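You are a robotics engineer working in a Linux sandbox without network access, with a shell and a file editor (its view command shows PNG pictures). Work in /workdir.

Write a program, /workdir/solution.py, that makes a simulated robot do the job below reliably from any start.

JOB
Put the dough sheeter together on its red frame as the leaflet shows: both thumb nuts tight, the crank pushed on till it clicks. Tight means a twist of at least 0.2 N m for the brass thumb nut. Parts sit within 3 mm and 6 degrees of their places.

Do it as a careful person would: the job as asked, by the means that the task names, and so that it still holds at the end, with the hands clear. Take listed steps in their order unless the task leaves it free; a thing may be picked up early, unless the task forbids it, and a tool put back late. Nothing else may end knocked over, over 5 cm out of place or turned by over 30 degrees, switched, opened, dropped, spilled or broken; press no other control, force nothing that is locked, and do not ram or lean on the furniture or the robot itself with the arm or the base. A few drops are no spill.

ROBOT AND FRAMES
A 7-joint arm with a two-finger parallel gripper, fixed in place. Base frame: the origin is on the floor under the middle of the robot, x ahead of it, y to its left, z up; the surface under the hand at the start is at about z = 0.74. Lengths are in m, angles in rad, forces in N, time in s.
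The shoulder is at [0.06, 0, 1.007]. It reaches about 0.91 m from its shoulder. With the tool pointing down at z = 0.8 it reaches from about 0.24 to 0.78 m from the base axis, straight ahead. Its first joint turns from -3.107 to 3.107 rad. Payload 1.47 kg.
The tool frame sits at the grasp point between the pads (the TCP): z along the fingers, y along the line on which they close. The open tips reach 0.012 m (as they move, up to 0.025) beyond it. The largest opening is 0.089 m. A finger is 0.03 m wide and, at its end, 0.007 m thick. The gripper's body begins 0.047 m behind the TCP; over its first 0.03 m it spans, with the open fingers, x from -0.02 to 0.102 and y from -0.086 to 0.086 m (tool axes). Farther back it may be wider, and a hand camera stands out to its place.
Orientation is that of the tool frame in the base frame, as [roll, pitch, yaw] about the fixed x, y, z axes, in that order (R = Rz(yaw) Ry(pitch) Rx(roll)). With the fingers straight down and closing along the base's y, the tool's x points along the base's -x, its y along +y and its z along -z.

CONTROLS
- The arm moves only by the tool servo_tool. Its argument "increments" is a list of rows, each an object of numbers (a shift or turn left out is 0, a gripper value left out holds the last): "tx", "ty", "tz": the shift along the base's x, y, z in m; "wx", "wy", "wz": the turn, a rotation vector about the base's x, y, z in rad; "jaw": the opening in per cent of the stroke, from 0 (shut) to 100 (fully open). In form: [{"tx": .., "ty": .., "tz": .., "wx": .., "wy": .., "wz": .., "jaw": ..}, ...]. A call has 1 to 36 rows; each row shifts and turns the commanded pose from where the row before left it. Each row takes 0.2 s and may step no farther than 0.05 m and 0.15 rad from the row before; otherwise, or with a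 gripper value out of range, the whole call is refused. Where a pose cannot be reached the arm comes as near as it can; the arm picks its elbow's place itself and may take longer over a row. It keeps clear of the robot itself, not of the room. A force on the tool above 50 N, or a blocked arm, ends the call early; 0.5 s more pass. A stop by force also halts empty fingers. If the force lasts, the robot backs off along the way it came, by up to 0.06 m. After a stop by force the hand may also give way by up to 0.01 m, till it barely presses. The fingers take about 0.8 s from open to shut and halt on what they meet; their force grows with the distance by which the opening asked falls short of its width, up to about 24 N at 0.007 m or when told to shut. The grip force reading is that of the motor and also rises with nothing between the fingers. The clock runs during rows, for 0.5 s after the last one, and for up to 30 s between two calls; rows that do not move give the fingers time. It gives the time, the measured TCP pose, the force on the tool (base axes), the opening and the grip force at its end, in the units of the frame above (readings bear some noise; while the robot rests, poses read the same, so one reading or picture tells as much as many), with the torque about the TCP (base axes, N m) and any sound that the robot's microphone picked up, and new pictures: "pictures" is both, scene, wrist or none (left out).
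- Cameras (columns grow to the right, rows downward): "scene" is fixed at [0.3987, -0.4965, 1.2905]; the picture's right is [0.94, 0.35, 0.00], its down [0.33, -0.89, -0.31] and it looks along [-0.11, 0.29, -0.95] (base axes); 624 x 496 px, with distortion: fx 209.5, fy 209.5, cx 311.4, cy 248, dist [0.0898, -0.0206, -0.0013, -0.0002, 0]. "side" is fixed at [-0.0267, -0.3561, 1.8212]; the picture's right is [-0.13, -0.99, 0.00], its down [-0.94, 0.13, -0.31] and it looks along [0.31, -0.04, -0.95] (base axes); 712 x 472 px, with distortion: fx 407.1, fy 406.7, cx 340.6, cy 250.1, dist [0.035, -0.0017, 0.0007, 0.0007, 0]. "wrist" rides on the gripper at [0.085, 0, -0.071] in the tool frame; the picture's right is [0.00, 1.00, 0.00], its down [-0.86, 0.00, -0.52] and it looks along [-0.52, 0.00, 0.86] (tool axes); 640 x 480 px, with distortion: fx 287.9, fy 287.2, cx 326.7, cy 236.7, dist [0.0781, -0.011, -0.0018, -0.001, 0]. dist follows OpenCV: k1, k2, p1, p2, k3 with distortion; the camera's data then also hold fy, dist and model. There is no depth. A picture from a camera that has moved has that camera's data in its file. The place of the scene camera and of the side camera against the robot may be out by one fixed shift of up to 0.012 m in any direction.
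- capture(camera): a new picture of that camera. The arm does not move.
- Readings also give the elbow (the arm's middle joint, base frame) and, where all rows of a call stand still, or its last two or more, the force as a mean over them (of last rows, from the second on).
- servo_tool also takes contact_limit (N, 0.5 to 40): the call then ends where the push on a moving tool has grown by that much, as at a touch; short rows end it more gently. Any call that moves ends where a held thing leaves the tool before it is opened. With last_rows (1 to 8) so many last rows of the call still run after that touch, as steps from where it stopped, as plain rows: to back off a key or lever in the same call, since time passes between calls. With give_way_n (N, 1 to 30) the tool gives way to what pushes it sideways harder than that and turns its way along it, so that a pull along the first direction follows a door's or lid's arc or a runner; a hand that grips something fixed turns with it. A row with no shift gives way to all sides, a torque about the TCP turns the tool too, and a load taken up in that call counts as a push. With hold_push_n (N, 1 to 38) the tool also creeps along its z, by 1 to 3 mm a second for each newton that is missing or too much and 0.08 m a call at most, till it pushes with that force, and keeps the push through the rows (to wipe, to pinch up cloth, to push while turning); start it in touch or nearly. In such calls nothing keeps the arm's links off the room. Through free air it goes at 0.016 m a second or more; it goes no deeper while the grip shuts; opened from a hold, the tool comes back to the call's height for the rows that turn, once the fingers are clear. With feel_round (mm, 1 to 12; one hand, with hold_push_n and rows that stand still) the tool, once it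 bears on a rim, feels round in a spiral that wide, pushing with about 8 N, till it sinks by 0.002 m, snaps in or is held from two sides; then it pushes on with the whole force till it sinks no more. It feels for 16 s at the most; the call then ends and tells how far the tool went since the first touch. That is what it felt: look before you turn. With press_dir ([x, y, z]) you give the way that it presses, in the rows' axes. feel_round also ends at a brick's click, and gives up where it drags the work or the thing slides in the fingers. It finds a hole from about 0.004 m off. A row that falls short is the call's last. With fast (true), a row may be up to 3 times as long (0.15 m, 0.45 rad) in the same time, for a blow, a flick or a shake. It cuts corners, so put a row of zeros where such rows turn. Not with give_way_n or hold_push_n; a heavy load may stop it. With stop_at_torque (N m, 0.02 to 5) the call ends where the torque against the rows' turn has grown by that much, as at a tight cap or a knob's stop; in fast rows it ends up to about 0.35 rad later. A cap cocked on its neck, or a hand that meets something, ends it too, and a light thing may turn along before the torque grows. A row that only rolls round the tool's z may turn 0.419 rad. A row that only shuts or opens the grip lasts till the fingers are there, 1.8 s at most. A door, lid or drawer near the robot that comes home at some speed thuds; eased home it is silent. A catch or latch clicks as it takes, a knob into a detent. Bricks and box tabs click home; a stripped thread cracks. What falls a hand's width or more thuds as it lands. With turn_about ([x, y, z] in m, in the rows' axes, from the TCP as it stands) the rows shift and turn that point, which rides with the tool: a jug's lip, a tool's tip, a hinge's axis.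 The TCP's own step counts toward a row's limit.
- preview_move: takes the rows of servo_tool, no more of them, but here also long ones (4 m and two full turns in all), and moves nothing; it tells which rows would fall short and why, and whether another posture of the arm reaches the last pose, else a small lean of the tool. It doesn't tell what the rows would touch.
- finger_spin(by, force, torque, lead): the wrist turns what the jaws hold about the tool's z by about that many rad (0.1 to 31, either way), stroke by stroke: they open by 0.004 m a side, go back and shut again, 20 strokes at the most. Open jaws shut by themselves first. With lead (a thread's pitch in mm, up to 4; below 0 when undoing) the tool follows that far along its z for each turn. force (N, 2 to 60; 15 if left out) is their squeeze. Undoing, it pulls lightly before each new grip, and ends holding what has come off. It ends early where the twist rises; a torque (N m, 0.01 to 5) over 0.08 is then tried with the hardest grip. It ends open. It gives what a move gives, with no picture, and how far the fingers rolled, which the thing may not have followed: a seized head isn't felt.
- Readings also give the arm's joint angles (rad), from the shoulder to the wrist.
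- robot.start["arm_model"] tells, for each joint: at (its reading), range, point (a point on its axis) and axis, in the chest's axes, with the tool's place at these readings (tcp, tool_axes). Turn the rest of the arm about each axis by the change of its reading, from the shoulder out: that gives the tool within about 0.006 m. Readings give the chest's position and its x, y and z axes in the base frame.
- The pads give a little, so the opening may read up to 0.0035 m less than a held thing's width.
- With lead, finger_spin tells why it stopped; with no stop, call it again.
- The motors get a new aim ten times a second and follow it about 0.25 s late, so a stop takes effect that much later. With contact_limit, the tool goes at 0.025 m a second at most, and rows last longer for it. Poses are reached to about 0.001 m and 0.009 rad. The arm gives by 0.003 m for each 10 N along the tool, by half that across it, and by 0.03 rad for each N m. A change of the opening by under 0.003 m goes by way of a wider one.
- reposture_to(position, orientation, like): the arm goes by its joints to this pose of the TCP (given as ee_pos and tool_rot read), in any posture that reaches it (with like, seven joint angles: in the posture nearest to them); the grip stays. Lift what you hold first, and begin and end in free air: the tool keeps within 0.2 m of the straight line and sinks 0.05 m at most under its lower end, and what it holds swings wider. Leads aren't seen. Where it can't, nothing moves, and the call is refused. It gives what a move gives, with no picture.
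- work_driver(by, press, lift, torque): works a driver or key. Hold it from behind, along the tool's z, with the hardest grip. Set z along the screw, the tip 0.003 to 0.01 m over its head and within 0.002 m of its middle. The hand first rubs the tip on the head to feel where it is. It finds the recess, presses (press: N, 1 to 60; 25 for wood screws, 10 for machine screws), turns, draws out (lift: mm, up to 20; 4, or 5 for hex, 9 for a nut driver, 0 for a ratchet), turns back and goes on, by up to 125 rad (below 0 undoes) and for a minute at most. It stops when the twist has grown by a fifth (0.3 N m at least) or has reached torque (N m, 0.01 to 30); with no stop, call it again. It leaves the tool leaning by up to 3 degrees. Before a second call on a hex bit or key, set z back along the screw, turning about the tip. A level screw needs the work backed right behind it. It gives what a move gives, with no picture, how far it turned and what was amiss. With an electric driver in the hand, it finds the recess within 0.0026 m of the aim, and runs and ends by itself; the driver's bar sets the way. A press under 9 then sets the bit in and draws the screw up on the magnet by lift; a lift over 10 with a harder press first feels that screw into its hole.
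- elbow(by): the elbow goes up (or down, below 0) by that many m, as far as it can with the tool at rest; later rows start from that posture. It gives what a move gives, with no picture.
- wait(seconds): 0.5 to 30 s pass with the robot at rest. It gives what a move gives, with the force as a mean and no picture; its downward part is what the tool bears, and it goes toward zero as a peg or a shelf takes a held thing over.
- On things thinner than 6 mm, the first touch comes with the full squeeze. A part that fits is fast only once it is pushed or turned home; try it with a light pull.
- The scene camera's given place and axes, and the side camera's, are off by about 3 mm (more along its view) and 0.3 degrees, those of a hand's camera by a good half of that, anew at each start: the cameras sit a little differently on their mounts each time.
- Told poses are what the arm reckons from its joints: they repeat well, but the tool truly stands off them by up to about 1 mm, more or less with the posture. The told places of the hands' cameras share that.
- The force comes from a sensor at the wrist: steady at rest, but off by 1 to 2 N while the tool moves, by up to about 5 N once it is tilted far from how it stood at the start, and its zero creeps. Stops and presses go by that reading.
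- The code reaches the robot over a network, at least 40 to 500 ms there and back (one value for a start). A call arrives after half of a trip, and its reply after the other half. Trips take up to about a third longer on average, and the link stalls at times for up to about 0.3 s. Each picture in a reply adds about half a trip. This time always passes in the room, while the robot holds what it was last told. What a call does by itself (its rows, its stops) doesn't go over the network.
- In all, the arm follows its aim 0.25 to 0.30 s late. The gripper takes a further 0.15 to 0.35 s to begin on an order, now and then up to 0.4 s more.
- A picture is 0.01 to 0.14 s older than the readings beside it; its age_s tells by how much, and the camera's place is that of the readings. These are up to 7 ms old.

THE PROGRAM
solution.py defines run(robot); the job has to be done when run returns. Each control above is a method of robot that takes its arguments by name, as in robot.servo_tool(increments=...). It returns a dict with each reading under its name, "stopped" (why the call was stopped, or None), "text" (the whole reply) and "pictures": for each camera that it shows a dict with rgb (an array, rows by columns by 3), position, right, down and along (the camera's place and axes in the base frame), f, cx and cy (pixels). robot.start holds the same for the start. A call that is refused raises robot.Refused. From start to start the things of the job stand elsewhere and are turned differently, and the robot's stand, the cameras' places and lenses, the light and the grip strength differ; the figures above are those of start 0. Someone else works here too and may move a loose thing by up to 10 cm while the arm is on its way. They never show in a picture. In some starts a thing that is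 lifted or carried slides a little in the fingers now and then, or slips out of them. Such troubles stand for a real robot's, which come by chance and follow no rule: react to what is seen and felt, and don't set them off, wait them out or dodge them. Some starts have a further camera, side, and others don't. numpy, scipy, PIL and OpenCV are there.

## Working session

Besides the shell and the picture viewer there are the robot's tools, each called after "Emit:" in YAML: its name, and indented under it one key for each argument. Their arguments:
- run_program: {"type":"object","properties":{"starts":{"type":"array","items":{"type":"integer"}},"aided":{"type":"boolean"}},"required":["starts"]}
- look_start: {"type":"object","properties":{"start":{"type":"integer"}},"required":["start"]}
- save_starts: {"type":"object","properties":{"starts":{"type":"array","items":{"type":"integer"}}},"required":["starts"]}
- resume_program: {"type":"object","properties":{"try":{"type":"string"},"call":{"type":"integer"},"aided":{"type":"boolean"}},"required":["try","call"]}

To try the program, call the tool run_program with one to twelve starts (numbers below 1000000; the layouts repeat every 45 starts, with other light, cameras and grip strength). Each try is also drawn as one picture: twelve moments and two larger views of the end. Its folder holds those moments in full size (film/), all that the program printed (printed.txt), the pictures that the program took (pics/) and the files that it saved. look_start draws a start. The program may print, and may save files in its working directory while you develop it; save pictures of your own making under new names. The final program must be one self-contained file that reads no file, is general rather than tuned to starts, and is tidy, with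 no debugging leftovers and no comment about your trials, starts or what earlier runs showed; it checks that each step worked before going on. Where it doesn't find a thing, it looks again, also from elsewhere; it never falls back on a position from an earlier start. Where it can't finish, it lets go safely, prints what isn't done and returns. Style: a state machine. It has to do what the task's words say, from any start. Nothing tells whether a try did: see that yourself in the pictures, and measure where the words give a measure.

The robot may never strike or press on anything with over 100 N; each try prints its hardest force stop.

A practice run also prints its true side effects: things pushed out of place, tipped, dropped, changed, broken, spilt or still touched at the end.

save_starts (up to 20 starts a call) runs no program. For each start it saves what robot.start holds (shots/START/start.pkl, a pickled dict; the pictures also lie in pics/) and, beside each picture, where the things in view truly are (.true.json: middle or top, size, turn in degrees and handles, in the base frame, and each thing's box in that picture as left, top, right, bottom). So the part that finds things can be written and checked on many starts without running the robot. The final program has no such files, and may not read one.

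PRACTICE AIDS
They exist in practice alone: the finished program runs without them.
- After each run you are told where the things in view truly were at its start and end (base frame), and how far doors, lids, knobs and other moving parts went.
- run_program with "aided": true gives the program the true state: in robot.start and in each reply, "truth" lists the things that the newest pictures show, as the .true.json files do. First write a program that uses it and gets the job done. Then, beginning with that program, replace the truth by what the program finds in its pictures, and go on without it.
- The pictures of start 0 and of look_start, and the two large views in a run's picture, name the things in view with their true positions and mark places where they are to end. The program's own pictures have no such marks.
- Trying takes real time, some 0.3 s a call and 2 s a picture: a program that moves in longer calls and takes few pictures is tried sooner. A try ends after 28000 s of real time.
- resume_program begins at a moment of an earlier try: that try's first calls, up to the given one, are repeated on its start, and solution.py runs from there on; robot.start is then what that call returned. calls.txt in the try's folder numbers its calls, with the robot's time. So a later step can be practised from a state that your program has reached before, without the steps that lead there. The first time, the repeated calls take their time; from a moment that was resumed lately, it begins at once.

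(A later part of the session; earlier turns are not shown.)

```bash
cd /workdir && ls && wc -l src/*.py && cat src/a_head.py src/c_models.py
```

```text
__pycache__
build.py
dev.py
dv
ed.py
geo.py
lg.py
log.txt
m.py
pics
prog.py
res.py
runs
shots
solution.py
src
start0
tmp
   84 src/a_head.py
  113 src/b_shape.py
   96 src/c_models.py
  306 src/d_vision.py
  242 src/e_scene.py
  160 src/f_arm.py
  237 src/g_plan.py
  518 src/h_job.py
 1756 total
"""Assembles the dough sheeter on its red frame, in the order of the leaflet."""
import collections
import functools
import itertools

import cv2
import numpy as np
from scipy.spatial import ConvexHull
from scipy.spatial.transform import Rotation

MM = 0.001
TABLE_Z = 0.74
UP = np.array([0.0, 0.0, 1.0])


# ---------------------------------------------------------------- poses

def unit(v):
    v = np.asarray(v, float)
    return v / np.linalg.norm(v)


def wrap(angle, period=2 * np.pi):
    return (angle + period / 2) % period - period / 2


def pose(position=(0, 0, 0), rotvec=(0, 0, 0)):
    T = np.eye(4)
    T[:3, :3] = cv2.Rodrigues(np.asarray(rotvec, float))[0]
    T[:3, 3] = position
    return T


def shift(x=0.0, y=0.0, z=0.0):
    return pose((x, y, z))


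def rot_x(a):
    return pose(rotvec=(a, 0, 0))


def rot_y(a):
    return pose(rotvec=(0, a, 0))


def rot_z(a):
    return pose(rotvec=(0, 0, a))


def inv(T):
    out = np.eye(4)
    out[:3, :3] = T[:3, :3].T
    out[:3, 3] = -T[:3, :3].T @ T[:3, 3]
    return out


def apply(T, points):
    return np.asarray(points, float) @ T[:3, :3].T + T[:3, 3]


def rotvec_of(T):
    return Rotation.from_matrix(T[:3, :3]).as_rotvec()


def twist_of(T):
    return np.r_[T[:3, 3], rotvec_of(T)]


def heading(v):
    return float(np.arctan2(v[1], v[0]))


def adjoint(T):
    """Carries a small (shift, turn) from the axes of T into the outer axes."""
    A = np.zeros((6, 6))
    A[:3, :3] = A[3:, 3:] = T[:3, :3]
    A[:3, 3:] = np.cross(T[:3, 3], T[:3, :3].T).T
    return A


def moved(T, offset):
    out = T.copy()
    out[:3, 3] += offset
    return out


def frame_solids():
    post = prism([(12.6, 43.8), (33.9, 43.8), (33.9, 116), (15.1, 116), (12.6, 111)], 0, (74.1, 85.9))
    fence = (11.8, 18.4)
    quarter = [post, box((65.8, 68.5), (19.3, 81), fence), box((52.3, 65.8), (19.3, 21.9), fence),
               box((52.3, 65.8), (78.3, 81), fence)]
    half = mirrored(quarter, 1, -1, 1) + [
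        box((74.1, 85.9), (-33.9, 33.9), (11.8, 43.8)), box((56.7, 59.4), (-13.7, 13.7), fence),
        rod(2, (80, -23), [(116, 3), (138.7, 3), (139.6, 2.2)], 16)]
    return mirrored(half, -1, -1, 1) + [box((-109.6, 109.6), (-87.7, 87.7), (0, 11.8))]


def block_solids(height, notch_below):
    """An H-shaped block that rides on the posts, with a half-round notch on top."""
    angles = np.linspace(0, np.pi / 2, 5)
    ys, deep = 5.5 * np.sin(angles), 5.5 * np.cos(angles)
    top, foot = height - 0.1 - deep, 0.1 + deep * notch_below
    zs = (0.1, height - 0.1)
    half = [prism([(ys[i], foot[i]), (ys[i + 1], foot[i + 1]), (ys[i + 1], top[i + 1]), (ys[i], top[i])],
                  0, (-10.55, 10.55)) for i in range(4)]
    half += [box((-10.55, 10.55), (5.5, 12), zs)] + mirrored([box((6.67, 10.55), (12, 16.9), zs)], -1, 1, 1)
    return mirrored(half, 1, -1, 1)


def tray_solids():
    walls = [box((-55.3, 55.3), (14.9, 17.3), (0, 17.9)), box((52.9, 55.3), (-14.9, 14.9), (0, 17.9))]
    return mirrored(walls, -1, -1, 1) + [box((-52.9, 52.9), (-14.9, 14.9), (0, 2))]


def roller_solids(drive):
    solids = [rod(0, (0, 0), [(-a, r), (b, r)], 24) for a, b, r in
              ((59.5, 59.5, 15), (67.4, 67.4, 8), (93.6, 99.6 if drive else 93.6, 5))]
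    return solids + [rod(0, (0, 0), [(99.6, 3.7), (115.4, 3.7)], 24)] * drive


def rest_solids():
    chocks = [box((43.5, 53.4), ys, (7.7, 16)) for ys in ((16, 22), (50, 56))]
    return [box((-59.8, 59.8), (-65.6, 65.6), (0, 7.7))] + mirrored(mirrored(chocks, -1, 1, 1), 1, -1, 1)


def table_solids():
    return mirrored([box((62.2, 64.8), (-26.8, 26.8), (0, 82.3))], -1, 1, 1) + [
        box((-62.2, 62.2), (-26.5, 26.5), (50.6, 65.4))]


def bridge_solids():
    hole = rod(2, (80, -23), [(7.8, 3.6), (8.05, 3.6)], 12)
    return [box((-93.8, 93.8), (-31.9, 31.9), (0, 7.8)), box((-34.3, 34.3), (-8.5, 8.5), (7.8, 29.8))] + mirrored(
        [hole], -1, -1, 1)


def nut_solids():
    return [rod(2, (0, 0), [(5.9, 12.85), (15.9, 12.85)], 32), rod(2, (0, 0), [(0, 8), (5.9, 8)], 20),
            rod(2, (0, 0), [(15.9, 3.45), (16.15, 3.45)], 16)]


def crank_solids():
    """The hub's socket opens downward at the origin."""
    return [rod(2, (0, 0), [(0, 10.8), (16.3, 10.8)]), rod(2, (40.2, 0), [(0, 10), (16.3, 10)]),
            box((-9.6, 50.3), (-9.3, 9.3), (16.3, 25.4)),
            rod(2, (40.2, 0), [(25.4, 6.5), (30, 8.8), (57.5, 9.05), (61.9, 6.1)])]


def leaflet_solids():
    """The sheet leans back from its lower edge, which lies along y."""
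    return [prism([(0, 2), (148.5, 259.2), (149.5, 258.7), (1, 1.5)], 1, (-210, 210))]


def fingertip(opening):
    """How far the tips reach beyond the tool's origin at this opening."""
    return float(np.interp(opening, [0.02, 0.035, 0.045, 0.062, 0.075, 0.089],
                           [0.025, 0.0242, 0.023, 0.0199, 0.0166, 0.0122]))


@functools.cache
def fingers_shape(opening_mm):
    pad, tip = opening_mm / 2, fingertip(opening_mm * MM) / MM
    outline = [(-11, tip), (11, tip), (15, tip - 4), (15, tip - 43), (-15, tip - 43), (-15, tip - 4)]
    elbow = min(pad + 44, 86)
    finger = [prism(outline, 1, (pad, pad + 6.8)), box((-9, 9), (pad + 6.8, pad + 13), (tip - 43, tip - 19)),
              prism([(pad, tip - 42), (pad + 16, tip - 41), (elbow, tip - 66), (elbow, -80), (35, -95),
                     (10, -70)], 0, (-17, 17))]
    return Shape(mirrored(finger, 1, -1, 1), spacing=4)


def fingers_at(opening):
    """The fingers at this opening, in tool axes."""
    return fingers_shape(round(opening / MM))


HAND_BODY = Shape([box((-20, 30), (-36, 36), (-46, -77)),
                   np.vstack([box((-20, 20), (-40, 40), (-70,)), box((-40, 40), (-52, 52), (-110, -150))]),
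                   box((66, 102), (-25, 25), (-97, -55)), box((-56, -34), (-26, 26), (-128, -72)),
                   prism([(30, -130), (40, -130), (80, -88), (70, -84)], 1, (-6, 6)),
                   rod(2, (0, 0), [(-290, 55), (-150, 50)], 8)], spacing=6)
```

```bash
cd /workdir && cat src/h_job.py
```

```text
# ---------------------------------------------------------------- the job

MOST_SETBACKS = 14
THREAD_PITCH = 1.0
NUT_TORQUE = 0.35


Missing = collections.namedtuple("Missing", "kind near fallen")


class Step:
    """A step of the leaflet: a kind of part, its seats in frame axes, and how far out of a seat it meets a rim."""

    def __init__(self, kind, seats, entry):
        self.kind, self.seats, self.entry = kind, list(seats), entry


def on_both_sides(seat):
    return [seat, HALF_TURN @ seat]


def leaflet_steps():
    return [Step(TRAY, [shift(z=0.0118)], 0.0066),
            Step(WHITE, on_both_sides(shift(0.08, 0, 0.0438)), 0.0722),
            Step(DRIVE, [shift(z=0.0633)], 0.009),
            Step(BLUE, on_both_sides(shift(0.08, 0, 0.0638)), 0.0522),
            Step(IDLER, [shift(z=0.0948)], 0.009),
            Step(WHITE, on_both_sides(shift(0.08, 0, 0.1153) @ UPSIDE_DOWN), 0.0207),
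            Step(FEED, on_both_sides(shift(0, 0.0501, 0.0118)), 0.0066),
            Step(BRIDGE, [shift(z=0.116)], 0.0236),
            Step(NUT, on_both_sides(shift(0.08, -0.023, 0.1238)), 0.0158),
            Step(CRANK, [shift(0.0996, 0, 0.0633) @ ON_END], 0.0158)]


class Job:
    """The state machine: each state is a method that gives the next state."""

    def __init__(self, robot):
        self.arm = Arm(robot)
        self.steps = leaflet_steps()
        self.scene = self.planner = self.frame = None
        self.part = self.plan = self.place = self.held = None
        self.setbacks = self.misfits = self.searches = 0
        self.frame_seen, self.missing = False, None

    def run(self):
        state = self.survey
        while state:
            state = self.advance(state)

    def advance(self, state):
        try:
            return state()
        except (Trouble, self.arm.robot.Refused) as trouble:
            print(f"{self.step.kind.name}, {state.__name__}: {trouble}")
            self.setbacks += 1
            return self.recover if self.setbacks <= MOST_SETBACKS else self.give_up

    @property
    def step(self):
        return self.steps[0]

    # ------------------------------------------------------------ moving and looking

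    def lookout(self, bearing, distance, height, tilt, spin=0.0):
        """A tool pose so far from the shoulder, leaning out so that the camera looks down."""
        turned = shift(*self.arm.chain.shoulder[:2]) @ rot_z(bearing)
        return turned @ shift(distance, 0, height) @ rot_y(-tilt) @ rot_z(spin) @ DOWN

    def shapes(self, opening=0.0):
        """What moves with the tool, each with its pose in tool axes."""
        if self.held is None:
            return [(fingers_at(max(self.arm.opening, opening)), np.eye(4)), (HAND_BODY, np.eye(4))]
        return [(fingers_at(self.arm.opening), np.eye(4)), (HAND_BODY, np.eye(4)), (self.part.shape, self.held)]

    def obstacles(self):
        return self.planner.obstacles(None if self.held is None else self.part)

    def travel(self, target, opening=None, picture=False):
        """Goes clear of all things to a point straight above the target, or to the target itself."""
        path = self.planner.route(self.arm.tool, target, self.shapes(opening or 0.0), self.obstacles())
        if path is None:
            raise Trouble("no clear way for the hand")
        self.move(path, opening=opening, still=1, picture=picture)
        self.arm.raise_elbow()

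    def move(self, poses, **options):
        """A move that nothing should stop."""
        stopped = self.arm.follow(poses, **options)
        if stopped:
            raise Trouble(stopped)
        miss = twist_of(inv(poses[-1]) @ self.arm.tool)
        if np.linalg.norm(miss[:3]) > 0.008 or np.linalg.norm(miss[3:]) > 0.06:
            raise Trouble("the arm fell short")

    def look_from(self, target, opening=None):
        self.travel(target, opening, picture=True)
        return self.arm.view()

    def look_round(self, spot, height=0.95):
        """Pictures of a spot of the table from three sides."""
        offset = (spot - self.arm.chain.shoulder)[:2]
        distance = np.clip(np.linalg.norm(offset), 0.3, 0.62)
        spins = np.array([1.9, 0.0, -1.9]) * (1 if self.arm.joints[6] < 0 else -1)
        views = []
        for spin in spins:
            for tilt, rise in ((0.0, 0.0), (0.0, 0.06), (0.2, 0.12)):
                target = self.lookout(heading(offset), distance, height + rise, tilt, spin)
                if self.planner.clear([target], self.shapes(FULL_OPENING), self.obstacles(), 0.02):
                    views.append(self.look_from(target, FULL_OPENING if self.held is None else None))
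                    break
        return views

    def sweep(self, turn=0.0):
        """Pictures of all that is in reach: a near row, then a far row on the way back."""
        arm, views = self.arm, []
        side = 1 if heading(arm.tool[:3, 3]) > 0 else -1
        row = [self.lookout(side * np.radians(bearing) + turn, 0.53, 1.1, 0.45) for bearing in (70, 42, 14, -14, -42, -70)]
        row += [self.lookout(side * np.radians(bearing) + turn, 0.7, 1.14, 0.8) for bearing in (-66, -33, 0, 33, 66)]
        arm.follow([moved(arm.tool, max(0, 1.1 - arm.tool[2, 3]) * UP)], opening=FULL_OPENING)
        arm.reposture(row[0])
        for target in row:
            arm.follow([target], still=1, picture=True)
            views.append(arm.view())
        arm.follow([self.lookout(heading(arm.tool[:3, 3]), 0.5, 1.1, 0.2)])
        return views

    def see_held(self, view):
        """Measures how the part sits in the fingers; it may have slid or turned between the pads."""
        shape, tool, start = self.part.shape, view.tool, view.tool @ self.held
        blockers = self.scene.blockers(self.part, apply(start, shape.middle))
        pads = tool @ shift(z=0.018)
        ray = apply(inv(pads), view.eye)
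        sight = pads @ rot_y(np.arctan2(ray[0], ray[2]))

        def settle(T, depth, turn, doubt):
            prior = spread((0.001, 0.0005, depth), (0.004, turn, 0.004), inv(sight) @ T)
            T = fit(shape, T, [view], prior, blockers, (4, 3, 2, 2, 1.5, 1.5))
            return view.support(shape, T, blockers).rating - doubt, T

        results = [settle(start, 0.00005, 0.001, 0.0)]
        if np.linalg.norm((inv(pads) @ results[0][1] @ inv(start) @ pads)[[0, 2], 3]) > 0.0015:
            results = []
        for slide, turn in ((0.008, 12), (0.012 + 0.6 * shape.radius, 60)):
            starts = [pads @ rot_y(angle) @ inv(pads) @ start for angle in np.radians(np.arange(-turn, turn + 1, 3))]
            found = scan(shape, starts, [view], grid_of(slide, 0.001, tool[:3, [0, 2]].T), 0.001, None, blockers)
            results += [settle(T, 0.002, 0.05, 0.07 + 0.0005 * turn) for T in [start] + [T for _, T in found[:3]]]
            rating, T = max(results, key=lambda item: item[0])
            if rating > 0.3:
                break
        self.note("held", rating, twist_of(inv(pads) @ T @ inv(start) @ pads) * 1000, np.array([r[0] for r in results]))
        if rating < 0.12:
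            raise Trouble("it does not show in the fingers")
        self.held = inv(tool) @ T
        self.part.pose = T

    def see_frame(self, views):
        """Measures the frame's pose afresh, as far as it shows."""
        shape, start, blockers = self.frame.shape, self.frame.pose, self.scene.blockers(self.frame)
        steady = fit(shape, start, views, spread((3e-4, 3e-4, 2e-4), (5e-4, 5e-4, 1e-3)), blockers, (4, 3, 2, 2, 1.5, 1.5))
        rating, _, amount = backing(shape, steady, views, blockers)
        self.note("frame", rating, amount, twist_of(inv(start) @ steady) * 1000)
        if amount < 40:
            return
        pushed = fit(shape, start, views, level_freedom(start), blockers, (12, 8, 6, 4, 3, 2, 1.5, 1.5))
        pushed_rating = backing(shape, pushed, views, blockers).rating
        if max(rating, pushed_rating) < 0.17:
            self.frame_seen = False
            raise Trouble("the frame does not show where it stood")
        self.set_frame(pushed if pushed_rating > rating + 0.07 else steady)

    def set_frame(self, place):
        """The fitted parts go with the frame."""
        self.frame.pose, self.frame_seen = place, True
        for thing in self.scene.things:
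            if thing.seat is not None:
                thing.pose = place @ thing.seat

    # ------------------------------------------------------------ where the held part is going

    def goals(self, seats):
        return [Goal(self.frame.pose @ seat @ turn, 0.0, seat @ turn)
                for seat in seats for turn in LOOK_ALIKES[self.step.kind]]

    def alike_goals(self, goal):
        if goal.seat is not None:
            return self.goals(self.step.seats)
        return [goal._replace(pose=goal.pose @ turn) for turn in LOOK_ALIKES[self.part.kind]]

    @property
    def goal(self):
        goal = self.place.goal
        return goal if goal.seat is None else goal._replace(pose=self.frame.pose @ goal.seat)

    @property
    def out(self):
        return way_out(self.part, self.goal)

    def target(self, height):
        """The tool's pose with the held part so far out of its goal."""
        return moved(self.goal.pose @ inv(self.held), height * self.out)

    def height(self):
        """How far the held part still is out of its goal."""
        return (self.arm.tool[:3, 3] - self.target(0)[:3, 3]) @ self.out

    def miss(self):
        return twist_of(inv(self.goal.pose) @ self.arm.tool @ self.held) * 1000

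    # ------------------------------------------------------------ states: finding and taking a part

    def survey(self):
        """Finds the frame, the parts and whatever else stands on the table."""
        self.searches += 1
        views = self.sweep(0.15 * (self.searches - 1))
        scene = self.scene = Scene(views)
        self.planner = Planner(self.arm.chain, scene)
        if not scene.search(FRAME, 1, views, least=0.2):
            if self.searches < 3:
                return self.survey
            print("the frame is nowhere to be seen")
            return self.give_up
        self.frame = scene.things[0]
        scene.find_leaflet(views, self.frame.middle)
        close = self.look_round(self.frame.middle)
        views += close
        place, self.arm.camera_error = calibrate(FRAME.shape, self.frame.pose, views)
        self.set_frame(place)
        for turn in (0.25, -0.25, None):
            if scene.find_parts(views) or turn is None:
                break
            views += self.sweep(turn)
            scene.map_table(views)
        self.searches = 0
        return self.choose_crank_side

    def choose_crank_side(self):
        """The frame is alike at both ends; the crank goes where the hand has more room."""
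        crank, seat = Thing(CRANK, np.eye(4)), self.steps[-1].seats[0]
        fixed = Scene.__new__(Scene)
        fixed.things = [thing for thing in self.scene.things if thing.kind in (FRAME, LEAFLET, REST, TIN)]
        planner, costs = Planner(self.arm.chain, fixed), []
        for turn in (STRAIGHT, HALF_TURN):
            goal = Goal(self.frame.pose @ turn @ seat, 0.0, seat)
            places = [planner.placing(crank, grasp, [goal]) for grasp in GRASPS[CRANK]
                      if tilt_of(grasp.pose) < np.radians(55)]
            costs.append(min([place.cost for place in places if place], default=np.inf))
        self.note("sides", np.array(costs))
        if costs[1] < costs[0]:
            self.frame.pose = self.frame.pose @ HALF_TURN
        return self.choose

    def choose(self):
        """Picks the next part and its grasp."""
        if not self.step.seats:
            if len(self.steps) == 1:
                return None
            self.steps.pop(0)
            if self.step.kind is BRIDGE:
                return self.review
        parts = self.scene.loose(self.step.kind)
        if self.part in parts:
            parts = [self.part]
        parts = [part for part in parts if part.pose[2, 2] * self.step.seats[0][2, 2] > 0] or parts
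        if not parts:
            return self.find
        goals = self.goals(self.step.seats)
        self.plan = None
        for part in parts:
            plan = self.planner.transfer(part, part.pose, goals, self.plan.cost if self.plan else np.inf)
            if plan:
                self.part, self.plan = part, plan
        if not self.plan:
            plans = [(part, self.planner.staging(part, goals)) for part in parts]
            plans = [(part, plan) for part, plan in plans if plan]
            if not plans:
                raise Trouble("the hand finds no way to take it")
            self.part, self.plan = min(plans, key=lambda item: item[1].cost)
        return self.approach

    def review(self):
        """Looks the frame over before the bridge hides it."""
        self.see_frame(self.look_round(self.frame.middle, 0.97))
        return self.choose

    def lose(self, fallen):
        """Takes the present part off the list of known things, to be looked for."""
        self.scene.things.remove(self.part)
        self.missing = Missing(self.part.kind, self.part.middle, fallen)
        self.part = self.held = None

    def find(self):
        """Looks for a part round the spot where it was last, then over the whole table."""
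        scene, self.searches = self.scene, self.searches + 1
        kind, near, fallen = self.missing or Missing(self.step.kind, None, False)
        if self.searches > 4:
            print(f"the {kind.name} is nowhere to be seen")
            return self.give_up
        if near is not None and self.searches % 2:
            views = self.look_round(near, 0.92 + 0.02 * self.searches)
        else:
            views = self.sweep(0.2 * (-1) ** (self.searches // 2))
        scene.map_table(views)
        known = len(scene.things)
        if not fallen and kind in (DRIVE, IDLER):
            scene.find_rollers([kind], views)
        elif not fallen:
            scene.search(kind, 1, views, least=0.33)
        if len(scene.things) == known:
            rating, place = scene.search_fallen(kind, views, self.frame.middle if near is None else near)
            self.note("fallen", rating, place is not None and twist_of(place))
            if rating < 0.35 - 0.03 * self.searches:
                return self.find
            scene.add(kind, place)
        self.part, self.missing, self.searches = scene.things[-1], None, 0
        return self.choose

    def approach(self):
        """Looks at the part from just above its grasp."""
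        part, pick = self.part, self.plan.pick
        top = apply(part.pose, part.shape.corners)[:, 2].max()
        hover = moved(pick.tool, (top + 0.035 - lowest(fingers_at(pick.opening), pick.tool)) * UP)
        self.travel(hover, pick.opening)
        self.move([hover], still=1, picture=True)
        view = self.arm.view()
        self.scene.things.remove(part)
        lyings = [shift(*-part.middle[:2]) @ part.pose]
        if part.kind is WHITE and abs(part.pose[2, 2]) > 0.99:
            lyings = part.kind.usual
        rating, place = self.scene.match(part.kind, part.middle, [view], lyings, 0.008)
        self.scene.things.append(part)
        self.note("look", rating, twist_of(inv(part.pose) @ place) * 1000)
        if rating < 0.28:
            self.lose(fallen=False)
            raise Trouble("it is not where it was")
        turned_over = place[2, 2] * part.pose[2, 2] < -0.9
        part.pose = place
        plan = self.planner.transfer(part, place, self.alike_goals(self.plan.place.goal))
        if turned_over or not plan:
            self.part = None
            raise Trouble("it lies otherwise than it seemed")
        self.plan = plan
        change = twist_of(inv(pick.tool) @ self.plan.pick.tool)
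        if np.linalg.norm(change[:3]) > 0.02 or np.linalg.norm(change[3:]) > 0.3:
            return self.approach
        return self.grasp

    def grasp(self):
        arm, pick, grasp = self.arm, self.plan.pick, self.plan.grasp
        self.planner.spurned.append(grasp)
        self.move([moved(pick.tool, (arm.tool[2, 3] - pick.tool[2, 3] - 0.02) * UP)], opening=pick.opening)
        self.move([pick.tool], step=0.005, contact_limit=8)
        arm.set_opening(0)
        if not self.holding():
            raise Trouble("the fingers did not close on the part")
        self.held = inv(grasp.pose)
        self.held[[0, 2], 3] += (inv(arm.tool) @ pick.tool)[[0, 2], 3]
        self.place, self.misfits = self.plan.place, 0
        self.move([moved(arm.tool, 0.01 * UP), moved(arm.tool, 0.04 * UP)], step=[0.005, 0.015], still=1, picture=True)
        return self.carry

    def holding(self):
        width = self.plan.grasp.width
        return max(0.0004, width - 0.005) < self.arm.opening < width + 0.003

    # ------------------------------------------------------------ states: putting it in place

    def carry(self):
        """Takes the part to its goal, or to a free spot where it no longer sits well in the fingers."""
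        part, planner = self.part, self.planner
        if not self.holding():
            raise Trouble("it left the fingers")
        self.see_held(self.arm.view())
        grasp = Grasp(inv(self.held), self.plan.grasp.width, 0.0)
        goals = self.alike_goals(self.goal)
        slide = twist_of(self.held @ self.plan.grasp.pose)
        if self.misfits >= 2:
            place = None
        elif self.misfits == 0 and np.linalg.norm(slide[:3]) < 0.002 and np.linalg.norm(slide[3:]) < 0.03:
            place = self.place
        else:
            place = planner.placing(part, grasp, goals, slack=0.002)
        for spot in [] if place else planner.free_spots(part):
            place = place or planner.placing(part, grasp, planner.stages(part.kind, spot, LOOK_ALIKES[part.kind]))
        if not place:
            raise Trouble("there is no place for it as it is held")
        self.place = place
        staging = self.goal.seat is None
        self.travel(self.target(0.03 if staging else self.step.entry + 0.01), picture=True)
        return self.set_down if staging else self.align

    def set_down(self):
        """Puts the part on the table, to be taken afresh."""
        self.see_held(self.arm.view())
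        self.arm.follow([self.target(0.006), self.target(-0.004)], step=[0.005, 0.001], contact_limit=3)
        if not self.holding() or self.height() > 0.006:
            self.scene.mark_taken(apply(self.goal.pose, self.part.shape.middle))
            self.misfits = 2
            raise Trouble("it did not reach the table")
        self.part.pose = self.goal.pose
        self.let_go()
        return self.choose

    def align(self):
        arm = self.arm
        for _ in range(3):
            view = arm.view()
            self.see_held(view)
            self.see_frame([view])
            target = self.target(self.step.entry + 0.005)
            near = np.linalg.norm((target - arm.tool)[:3, 3]) < 0.02
            self.note("miss", self.miss())
            self.move([target], step=0.005, still=1, picture=not near, contact_limit=8)
            if near:
                break
        return {NUT: self.screw, CRANK: self.push_on}.get(self.part.kind, self.insert)

    def lower(self, heights, steps, limit=6):
        self.arm.follow([self.target(height) for height in heights], step=steps, contact_limit=limit, give_way_n=3)
        self.note("lower", self.miss())
        if not self.holding():
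            raise Trouble("it left the fingers")

    def feel(self, push, width):
        self.arm.follow([], still=4, hold_push_n=push, feel_round=width, press_dir=(-self.out).tolist())
        self.note("felt", self.miss())

    def insert(self):
        entry = self.step.entry
        self.lower([entry + 0.002, entry - 0.003, 0.003, -0.003], [0.005, 0.001, 0.005, 0.001])
        if 0.003 < self.height() < entry + 0.005:
            self.feel(8, 3)
        if self.height() > 0.003:
            raise Trouble("it did not reach its seat")
        return self.release

    def screw(self):
        arm, entry = self.arm, self.step.entry
        self.lower([entry + 0.002, entry - 0.008], [0.003, 0.001], 4)
        for _ in range(5):
            arm.reply = arm.robot.finger_spin(by=31, lead=THREAD_PITCH, torque=NUT_TORQUE)
            self.note("spun", self.miss())
            if arm.reply["stopped"] or self.height() < 0.002:
                break
        return self.release

    def push_on(self):
        entry = self.step.entry
        self.lower([entry + 0.002, -0.003], [0.003, 0.001], 6)
        self.arm.view()
        return None

    def let_go(self):
        arm = self.arm
        arm.follow([], still=3, give_way_n=2)
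        arm.set_opening(self.place.opening)
        self.held = None
        self.planner.spurned.clear()
        back = moved(arm.tool, 0.01 * UP)
        self.move([back, moved(back, max(0.04, TABLE_Z + 0.185 - back[2, 3]) * UP)], step=[0.005, 0.02], still=1,
                  picture=True)

    def release(self):
        self.part.seat, self.part.pose = self.goal.seat, self.goal.pose
        self.let_go()
        return self.check

    def check(self):
        view = self.arm.view()
        self.see_frame([view])
        part = self.part
        T = fit(part.shape, part.pose, [view], spread(0.002, 0.03), self.scene.blockers(part))
        self.note("check", view.support(part.shape, T, self.scene.blockers(part)), twist_of(inv(part.pose) @ T) * 1000)
        self.step.seats.pop(int(np.argmin([np.linalg.norm((seat - part.seat)[:2, 3]) for seat in self.step.seats])))
        return self.choose

    # ------------------------------------------------------------ states: after a setback

    def recover(self):
        """Gets the hand clear, then takes the work up again from what is known."""
        arm = self.arm
        if self.held is not None:
            self.part.pose = arm.tool @ self.held
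            if self.holding():
                self.misfits += 1
                arm.follow([moved(arm.tool, np.clip(self.step.entry + 0.008 - self.height(), 0, 0.1) * self.out)], step=0.005)
            else:
                self.lose(fallen=True)
        if self.held is None and self.plan and arm.opening < self.plan.pick.opening - 0.004:
            arm.set_opening(self.plan.grasp.width + 0.008)
        arm.follow([moved(arm.tool, max(0.0, TABLE_Z + 0.19 - arm.tool[2, 3]) * UP)], step=0.015)
        arm.straighten()
        if not self.frame_seen:
            return self.find_frame if self.frame else self.survey
        if self.held is not None:
            return self.carry
        return self.find if self.missing else self.choose

    def find_frame(self):
        frame, scene = self.frame, self.scene
        views = self.look_round(frame.middle, 1.0)
        everything, scene.things = scene.things, [t for t in scene.things if t.seat is None and t is not frame]
        yaws = np.radians(np.arange(-45, 46, 3))
        rating, place = scene.match(FRAME, frame.middle, views, [shift(*-frame.middle[:2]) @ frame.pose], 0.13, yaws)
        scene.things = everything
        if rating < 0.15:
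            raise Trouble("the frame does not show")
        self.set_frame(place)
        return self.recover

    def give_up(self):
        return None


def run(robot):
    Job(robot).run()
```

```bash
cd /workdir && cat src/b_shape.py src/d_vision.py
```

```text
# ---------------------------------------------------------------- solid models

def box(xs, ys, zs):
    return np.array(list(itertools.product(xs, ys, zs)), float)


def prism(outline, axis, ends):
    return np.array([np.insert(np.array(p, float), axis, e) for p in outline for e in ends])


def rod(axis, middle, profile, sides=28):
    """A turned solid; profile lists (place along the axis, radius)."""
    angles = np.arange(sides) * 2 * np.pi / sides
    ring = np.c_[np.cos(angles), np.sin(angles)]
    return np.vstack([np.insert(middle + r * ring, axis, at, axis=1) for at, r in profile])


def mirrored(solids, *signs):
    return list(solids) + [s * np.array(signs) for s in solids]


class Shape:
    """A union of convex solids (corners in mm), with points along its edges."""

    def __init__(self, solids, spacing=2.0):
        self.solids = [np.asarray(s, float) * MM for s in solids]
        self.corners = np.vstack(self.solids)
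        planes, edges, first = [], [], 0
        for solid in self.solids:
            hull = ConvexHull(solid)
            planes.append(np.unique(hull.equations.round(6), axis=0))
            for face, others in enumerate(hull.neighbors):
                for k, other in enumerate(others):
                    a, b = hull.equations[face, :3], hull.equations[other, :3]
                    if other > face and a @ b < 0.99999:
                        i, j = np.delete(hull.simplices[face], k)
                        count = max(1, round(np.linalg.norm(solid[i] - solid[j]) / MM / spacing))
                        edges += [np.r_[first + i, first + j, (n + 0.5) / count, a, b, 0.5 / count]
                                  for n in range(count)]
            first += len(solid)
        self.planes = np.vstack(planes)
        self.firsts = np.cumsum([0] + [len(p) for p in planes[:-1]])
        edges = np.array(edges)
        start, end = self.corners[edges[:, 0].astype(int)], self.corners[edges[:, 1].astype(int)]
        points = start + (end - start) * edges[:, 2:3]
        tangents = (end - start) / np.linalg.norm(end - start, axis=1, keepdims=True)
        a, b = edges[:, 3:6], edges[:, 6:9]
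        angles = (np.arange(24) + 0.5) * np.pi / 12
        filled = np.mean([self.depth(points + 2e-4 * (np.cos(t) * a + np.sin(t) * np.cross(tangents, a))) > -1e-6
                          for t in angles], axis=0)
        smooth = np.sum(a * b, axis=1) > 0.9
        keep = np.where(smooth, filled < 0.55, (np.abs(filled - 0.5) > 0.09) & (filled < 0.9))
        keep = np.random.default_rng(0).permutation(np.flatnonzero(keep))
        self.lengths = (2 * np.linalg.norm(end - start, axis=1) * edges[:, 9])[keep]
        self.points, self.tangents, self.smooth = points[keep], tangents[keep], smooth[keep]
        self.side_a, self.side_b = a[keep], b[keep]
        self.low, self.high = self.corners.min(0), self.corners.max(0)
        self.middle = (self.low + self.high) / 2
        self.radius = np.linalg.norm(self.corners - self.middle, axis=1).max()

    def depth(self, points):
        """How deep each point lies in the shape; below 0 outside."""
        heights = self.planes[:, :3] @ points.T + self.planes[:, 3:]
        return -np.maximum.reduceat(heights, self.firsts).min(axis=0)

    def hides(self, points, eye, margin=-1e-4):
        """Which points the shape, grown by margin, hides from the eye."""
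        heights = self.planes[:, :3] @ points.T + self.planes[:, 3:] - margin
        rates = self.planes[:, :3] @ (eye - points).T
        rates[np.abs(rates) < 1e-12] = 1e-12
        cuts = -heights / rates
        enter = np.maximum.reduceat(np.where(rates < 0, cuts, 0.0), self.firsts)
        leave = np.minimum.reduceat(np.where(rates > 0, cuts, 1.0), self.firsts)
        return (np.maximum(enter, 0) < np.minimum(leave, 1)).any(axis=0)

    def edges_seen(self, eye, most=900):
        """The indices of edge points that show from the eye."""
        rays = eye - self.points
        a, b = np.sum(rays * self.side_a, axis=1) > 0, np.sum(rays * self.side_b, axis=1) > 0
        index = np.flatnonzero(np.where(self.smooth, a != b, a | b))[:most]
        return index[~self.hides(self.points[index], eye)]

    def inner(self):
        """Points spread through the shape's volume."""
        points = np.random.default_rng(0).uniform(self.low, self.high, (3000, 3))
        return points[self.depth(points) > 0][:60]

    def probes(self):
        """A thinned set of surface points, for clearance tests."""
        points = np.vstack([self.corners, self.points])
        return points[np.unique(np.round(points / 0.004), axis=0, return_index=True)[1]]


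def gap(shape_a, pose_a, shape_b, pose_b, limit=0.02):
    """About the least distance between two placed shapes, up to limit."""
    between = inv(pose_b) @ pose_a
    if np.linalg.norm(apply(between, shape_a.middle) - shape_b.middle) > shape_a.radius + shape_b.radius + limit:
        return limit
    least = limit
    for mover, other, T in ((shape_a, shape_b, between), (shape_b, shape_a, inv(between))):
        points = apply(T, mover.probes)
        near = np.all((points > other.low - limit) & (points < other.high + limit), axis=1)
        if near.any():
            least = min(least, -other.depth(points[near]).max())
    return least


def lowest(shape, T):
    return apply(T, shape.corners)[:, 2].min()


# ---------------------------------------------------------------- pictures

Outline = collections.namedtuple("Outline", "index pixels normals weights share")
Support = collections.namedtuple("Support", "rating share amount")

EDGE_BY_CHANCE = 0.3
MAP_CORNER, MAP_CELL, MAP_SIZE = np.array([-0.5, -1.05]), 0.003, (540, 700)


@functools.cache
def undistortion(lens, size):
    fx, fy, cx, cy = lens[:4]
    K = np.array([[fx, 0, cx], [0, fy, cy], [0, 0, 1]])
    return cv2.initUndistortRectifyMap(K, np.array(lens[4:]), None, K, size, cv2.CV_32F)


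def blur(image, sigma):
    return cv2.GaussianBlur(image, (0, 0), sigma)


def disc(radius):
    return cv2.getStructuringElement(cv2.MORPH_ELLIPSE, (2 * radius + 1, 2 * radius + 1))


def ramp(values, low, high):
    return np.clip((values - low) / (high - low), 0, 1)


class View:
    """A picture of the hand camera, freed of distortion, with the camera's pose."""

    def __init__(self, picture, camera_error, tool, opening):
        lens = (picture["f"], picture["fy"], picture["cx"], picture["cy"], *np.ravel(picture["dist"]).tolist())
        self.height, self.width = picture["rgb"].shape[:2]
        columns, rows = undistortion(lens, (self.width, self.height))
        self.focal, self.centre = np.array(lens[:2]), np.array(lens[2:4])
        self.image = blur(cv2.remap(picture["rgb"].astype(np.float32), columns, rows, cv2.INTER_CUBIC), 0.5)
        inside = (columns > 1) & (columns < self.width - 2) & (rows > 1) & (rows < 0.92 * self.height)
        self.usable = cv2.erode(inside.astype(np.uint8), disc(3), borderValue=0) > 0
        self.told = pose(picture["position"])
        self.told[:3, :3] = Rotation.from_matrix(
            np.array([picture["right"], picture["down"], picture["along"]]).T).as_matrix()
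        self.pose = self.told @ camera_error
        self.tool, self.hand = tool, fingers_at(opening)
        self.tints, self.widened = {}, {}

    @property
    def eye(self):
        return self.pose[:3, 3]

    def pixels(self, points):
        local = apply(inv(self.pose), points)
        return local[..., :2] / np.maximum(local[..., 2:], 0.005) * self.focal + self.centre

    def cells(self, points, offsets):
        """The column and row of each point under each offset, held to the picture's border."""
        x, y, z = (apply(inv(self.pose), points).T.astype(np.float32)[:, None, :]
                   + (offsets @ self.pose[:3, :3]).T.astype(np.float32)[:, :, None])
        z = np.maximum(z, 0.005)
        return [np.clip(c / z * np.float32(self.focal[k]) + np.float32(self.centre[k] + 0.5), 0, size - 1).astype(int)
                for k, (c, size) in enumerate(((x, self.width), (y, self.height)))]

    def on_level(self, pixels, z):
        """Where the rays through these pixels meet the height z."""
        flat = (np.atleast_2d(pixels) - self.centre) / self.focal
        rays = np.c_[flat, np.ones(len(flat))] @ self.pose[:3, :3].T
        return self.eye + rays * (z - self.eye[2]) / np.minimum(rays[:, 2:], -0.05)

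    def at(self, image, pixels):
        """The image's values at these pixels, and 0 outside it."""
        u, v = np.round(pixels).astype(int).T
        inside = (u >= 0) & (u < self.width) & (v >= 0) & (v < self.height)
        return image[v * inside, u * inside] * inside

    def covers(self, point, radius):
        """Whether a good part of a ball round the point shows."""
        ring = point + 0.6 * radius * np.array([[0, 0, 0], [1, 0, 0], [-1, 0, 0], [0, 1, 0], [0, -1, 0]])
        return self.at(self.clear, self.pixels(ring)).sum() >= 2

    def silhouette(self, shape, T, grow=0):
        mask = np.zeros((self.height, self.width), np.uint8)
        for solid in shape.solids:
            points = apply(T, solid)
            if apply(inv(self.pose), points)[:, 2].min() > 0.005:
                cv2.fillConvexPoly(mask, cv2.convexHull(self.pixels(points).round().astype(np.int32)), 1)
        return cv2.dilate(mask, disc(grow)) > 0

    def clear(self):
        """The pixels that the hand does not cover."""
        return self.usable & ~self.silhouette(self.hand, self.tool, 4)

    def slopes(self):
        smooth = blur(self.image, 0.5)
        return [cv2.Sobel(smooth, cv2.CV_32F, dx, 1 - dx, scale=1 / 8) for dx in (1, 0)]

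    def steepness(self):
        return np.sqrt((self.slopes[0] ** 2 + self.slopes[1] ** 2).sum(axis=2))

    def edge_maps(self):
        """For each of twelve directions, how well each pixel passes for an edge across it."""
        gx, gy = self.slopes
        xx, xy, yy = ((a * b).sum(axis=2) for a, b in ((gx, gx), (gx, gy), (gy, gy)))
        maps = []
        for angle in np.arange(12) * np.pi / 12:
            c, s = np.float32(np.cos(angle)), np.float32(np.sin(angle))
            square = np.maximum(c * c * xx + 2 * c * s * xy + s * s * yy, 0)
            across, along = np.sqrt(square), np.sqrt(np.maximum(xx + yy - square, 0))
            line = cv2.line(np.zeros((3, 3), np.uint8), (round(1 - c), round(1 - s)), (round(1 + c), round(1 + s)), 1)
            crest = across / (cv2.dilate(across, line) + 1e-3)
            straight = ramp(across / (across + along + 1e-3), 0.55, 0.75)
            maps.append(ramp(across, 2.5, 9) * straight * ramp(crest, 0.45, 0.9))
        return np.array(maps)

    def evidence(self, grow):
        """The edge maps, widened: above 0 for an edge, below 0 for none, 0 where nothing shows."""
        if grow not in self.widened:
            kernel = np.ones((grow + 1, grow + 1), np.uint8)
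            self.widened[grow] = np.array([(cv2.dilate(m, kernel) - EDGE_BY_CHANCE) * self.clear
                                           for m in self.edge_maps], np.float32)
        return self.widened[grow]

    def chroma(self):
        logs = np.log(np.maximum(blur(self.image, 0.8), 0) + 4)
        return logs[..., [0, 2]] - logs[..., [1]]

    def dark(self):
        brightness = self.image.max(axis=2)
        return cv2.dilate((brightness < 0.3 * np.median(brightness)).astype(np.float32), disc(2))

    def tint(self, name, table_chroma):
        """How well each pixel goes with a colour, judged against that of the table."""
        if name not in self.tints:
            red, blue = np.moveaxis(self.chroma - table_chroma, 2, 0)
            if name == "red":
                fit_ = ramp(red, 0.45, 0.6) * ramp(blue, -0.25, -0.15)
            elif name == "blue":
                fit_ = ramp(blue - red, 0.4, 0.6) * ramp(blue, 0.2, 0.3)
            elif name == "yellow":
                fit_ = ramp(-blue, 0.4, 0.55)
            elif name == "brown":
                fit_ = ramp(red, 0.12, 0.2) * ramp(-blue, 0.05, 0.12) * ramp(blue, -0.6, -0.45)
            elif name == "green":
                fit_ = ramp(-red, 0.25, 0.4) * ramp(-blue, -0.25, -0.15)
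            elif name == "bare":
                fit_ = (blur(np.hypot(red, blue), 1.5) < 0.06) & (blur(self.steepness, 1.5) < 5.5)
            else:
                busy = cv2.morphologyEx((self.steepness > 9).astype(np.float32), cv2.MORPH_CLOSE, disc(3))
                fit_ = np.maximum(busy, ramp(blur(np.hypot(red, blue), 1.0), 0.05, 0.1))
            self.tints[name] = (fit_ * self.clear).astype(np.float32)
        return self.tints[name]

    def from_above(self, image, z):
        """The image laid on the height z, in the cells of the table's map."""
        seen = inv(self.pose) @ shift(*MAP_CORNER, z)
        K = np.array([[self.focal[0], 0, self.centre[0]], [0, self.focal[1], self.centre[1]], [0, 0, 1]])
        H = K @ np.c_[seen[:3, :2] * MAP_CELL, seen[:3, 3]]
        flat = cv2.warpPerspective(image.astype(np.float32), H, MAP_SIZE, flags=cv2.WARP_INVERSE_MAP | 1)
        return flat * (np.add.outer(H[2, 1] * np.arange(MAP_SIZE[1]), H[2, 0] * np.arange(MAP_SIZE[0])) > -H[2, 2])

    def outline(self, shape, T, blockers=(), most=900):
        """The shape's edge points that show in the picture."""
        index = shape.edges_seen(apply(inv(T), self.eye), most)
        points = apply(T, shape.points[index])
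        pixels = self.pixels(points)
        keep = self.at(self.usable, pixels) & ((points - self.eye) @ self.pose[:3, 2] > 0.03)
        for other, place, margin in [(self.hand, self.tool, 0.0015)] + [(s, P, -2e-4) for s, P in blockers]:
            if keep.any():
                keep[keep] = ~other.hides(apply(inv(place), points[keep]), apply(inv(place), self.eye), margin)
        share = keep.sum() / max(len(keep), 1)
        index, points, pixels = index[keep], points[keep], pixels[keep]
        along = self.pixels(points + shape.lengths[index, None] * shape.tangents[index] @ T[:3, :3].T) - pixels
        lengths = np.linalg.norm(along, axis=1) + 1e-9
        return Outline(index, pixels, along[:, ::-1] * [1, -1] / lengths[:, None], np.minimum(lengths / 4, 1), share)

    def nearest_edges(self, pixels, normals, reach):
        """How far along each normal the picture's nearest edge lies, and how strong it is."""
        steps = np.arange(-reach - 1.5, reach + 1.51, 0.5)
        line = pixels[:, None] + normals[:, None] * steps[None, :, None]
        profile = 0
        for aside in (-1.5, 0, 1.5):
            spots = (line + aside * (normals[:, ::-1] * [-1, 1])[:, None]).astype(np.float32)
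            profile = profile + cv2.remap(self.image, spots[..., 0], spots[..., 1], cv2.INTER_CUBIC) / 3
        slope, steps = np.linalg.norm(profile[:, 2:] - profile[:, :-2], axis=2), steps[2:-2]
        before, here, after = slope[:, :-2], slope[:, 1:-1], slope[:, 2:]
        merit = (here >= np.maximum(before, after)) * np.minimum(here, 25) * np.exp(-(steps / reach) ** 2)
        pick = np.arange(len(pixels)), merit.argmax(axis=1)
        a, b, c = before[pick], here[pick], after[pick]
        offsets = steps[pick[1]] + np.clip(0.25 * (a - c) / np.minimum(a - 2 * b + c, -1e-6), -0.5, 0.5)
        return offsets, b * (merit[pick] > 0)

    def equations(self, shape, T, blockers, reach):
        """The normal equations for a small (shift, turn) of T in its own axes."""
        index, pixels, normals, weights, _ = self.outline(shape, T, blockers)
        if len(index) == 0:
            return np.zeros((6, 6)), np.zeros(6)
        offsets, strengths = self.nearest_edges(pixels, normals, reach)
        weights = weights * ramp(strengths, 3, 13) / (1 + (offsets / (0.35 * reach)) ** 2)
        seen = inv(self.pose) @ T
        local = apply(seen, shape.points[index])
        flat = normals * self.focal / local[:, 2:]
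        pull = np.c_[flat, -np.sum(flat * local[:, :2], axis=1) / local[:, 2]] @ seen[:3, :3]
        J = np.c_[pull, np.cross(shape.points[index], pull)]
        return J.T @ (J * weights[:, None]), J.T @ (weights * offsets)

    def support(self, shape, T, blockers=()):
        """How far above chance the picture bears out the edges that show, their share of all, and their amount."""
        _, pixels, normals, weights, share = self.outline(shape, T, blockers)
        if len(pixels) < 8:
            return Support(0.0, 0.0, 0.0)
        offsets, _ = self.nearest_edges(pixels, normals, 2)
        u, v = np.round(pixels + normals * np.clip(offsets, -0.8, 0.8)[:, None]).astype(int).T
        found = np.average(self.edge_maps[direction_bins(normals), v, u], weights=weights)
        return Support(float(found) - EDGE_BY_CHANCE, share, weights.sum())


def direction_bins(normals):
    return np.round(np.arctan2(normals[:, 1], normals[:, 0]) * 12 / np.pi).astype(int) % 12


def spread(shifts, turns, axes=np.eye(4)):
    """Prior weights for a pose that is unsure by these shifts and turns; axes is that pose in their frame."""
    carry = adjoint(axes)
    return carry.T @ np.diag(np.r_[np.broadcast_to(shifts, 3), np.broadcast_to(turns, 3)] ** -2.0) @ carry


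def level_freedom(T):
    """Prior weights for a thing that can only slide and turn on a level surface."""
    return spread((0.01, 0.01, 1e-4), (1e-3, 1e-3, 0.3), moved(T, -T[:3, 3]))


def fit(shape, start, views, prior, blockers=(), reaches=(3, 2, 2, 1.5, 1.5)):
    """The pose near start at which the shape's edges lie on those in the pictures."""
    T = start
    for reach in reaches:
        H, g = prior.copy(), -prior @ twist_of(inv(start) @ T)
        for view in views:
            dH, dg = view.equations(shape, T, blockers, reach)
            H, g = H + dH, g + dg
        step = np.linalg.solve(H, g)
        T = T @ pose(step[:3], step[3:])
    return T


def backing(shape, T, views, blockers=()):
    """The support of several pictures taken together."""
    rating, share, amount = np.array([view.support(shape, T, blockers) for view in views]).T
    return Support(rating @ amount / max(amount.sum(), 1e-6), share.max(), amount.sum())


def calibrate(shape, start, views, blockers=()):
    """Fits the camera's offset on its mount together with one thing's pose; gives both."""
    T, error = start, np.eye(4)
    prior = np.zeros((12, 12))
    prior[:6, :6], prior[6:, 6:] = level_freedom(start), spread((0.002, 0.002, 0.004), 0.004)
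    for reach in (5, 4, 3, 3, 2, 2, 1.5, 1.5):
        H, g = prior.copy(), -prior @ np.r_[twist_of(inv(start) @ T), twist_of(error)]
        for view in views:
            view.pose = view.told @ error
            dH, dg = view.equations(shape, T, blockers, reach)
            carry = -adjoint(inv(T) @ view.pose)
            slack = dH @ carry @ np.linalg.inv(carry.T @ dH @ carry + spread(0.0004, 0.001)) @ carry.T
            both = np.c_[np.eye(6), carry]
            H, g = H + both.T @ (dH - slack @ dH) @ both, g + both.T @ (dg - slack @ dg)
        step = np.linalg.solve(H, g)
        T, error = T @ pose(step[:3], step[3:6]), error @ pose(step[6:9], step[9:])
    return T, error


def grid_of(span, step, axes=((1, 0, 0), (0, 1, 0))):
    """Offsets that fill a disc in the plane of two axes."""
    line = np.arange(-round(span / step), round(span / step) + 1) * step
    return np.array([(a, b) for a in line for b in line if np.hypot(a, b) <= span + step / 2]) @ np.array(axes)


def scan(shape, starts, views, grid, step, tints=None, blockers=()):
    """Tries each start under each offset of the grid; gives each one's best (score, pose), best first."""
    found = []
    for T in starts:
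        edges, colour, shown = np.zeros((3, len(grid)))
        for n, view in enumerate(views):
            index = shape.edges_seen(apply(inv(T), view.eye), 220)
            if blockers:
                index = view.outline(shape, T, blockers, 400)[0]
            if len(index) < 8:
                continue
            points = apply(T, shape.points[index])
            along = view.pixels(points + 1e-4 * shape.tangents[index] @ T[:3, :3].T) - view.pixels(points)
            distance = np.median(np.linalg.norm(points - view.eye, axis=1))
            maps = view.evidence(int(np.clip(round(step * view.focal[0] / distance), 1, 12)))
            u, v = view.cells(points, grid)
            edges += maps[direction_bins(along[:, ::-1] * [1, -1]), v, u].mean(axis=1)
            shown += view.clear[v, u].mean(axis=1)
            if tints:
                u, v = view.cells(apply(T, shape.inner[:30]), grid)
                colour += ((tints[n][v, u] - 0.5) * view.clear[v, u]).mean(axis=1)
        scores = (edges + 0.4 * colour) / (shown + 0.3)
        found.append((scores.max(), moved(T, grid[scores.argmax()])))
    return sorted(found, key=lambda item: -item[0])
```

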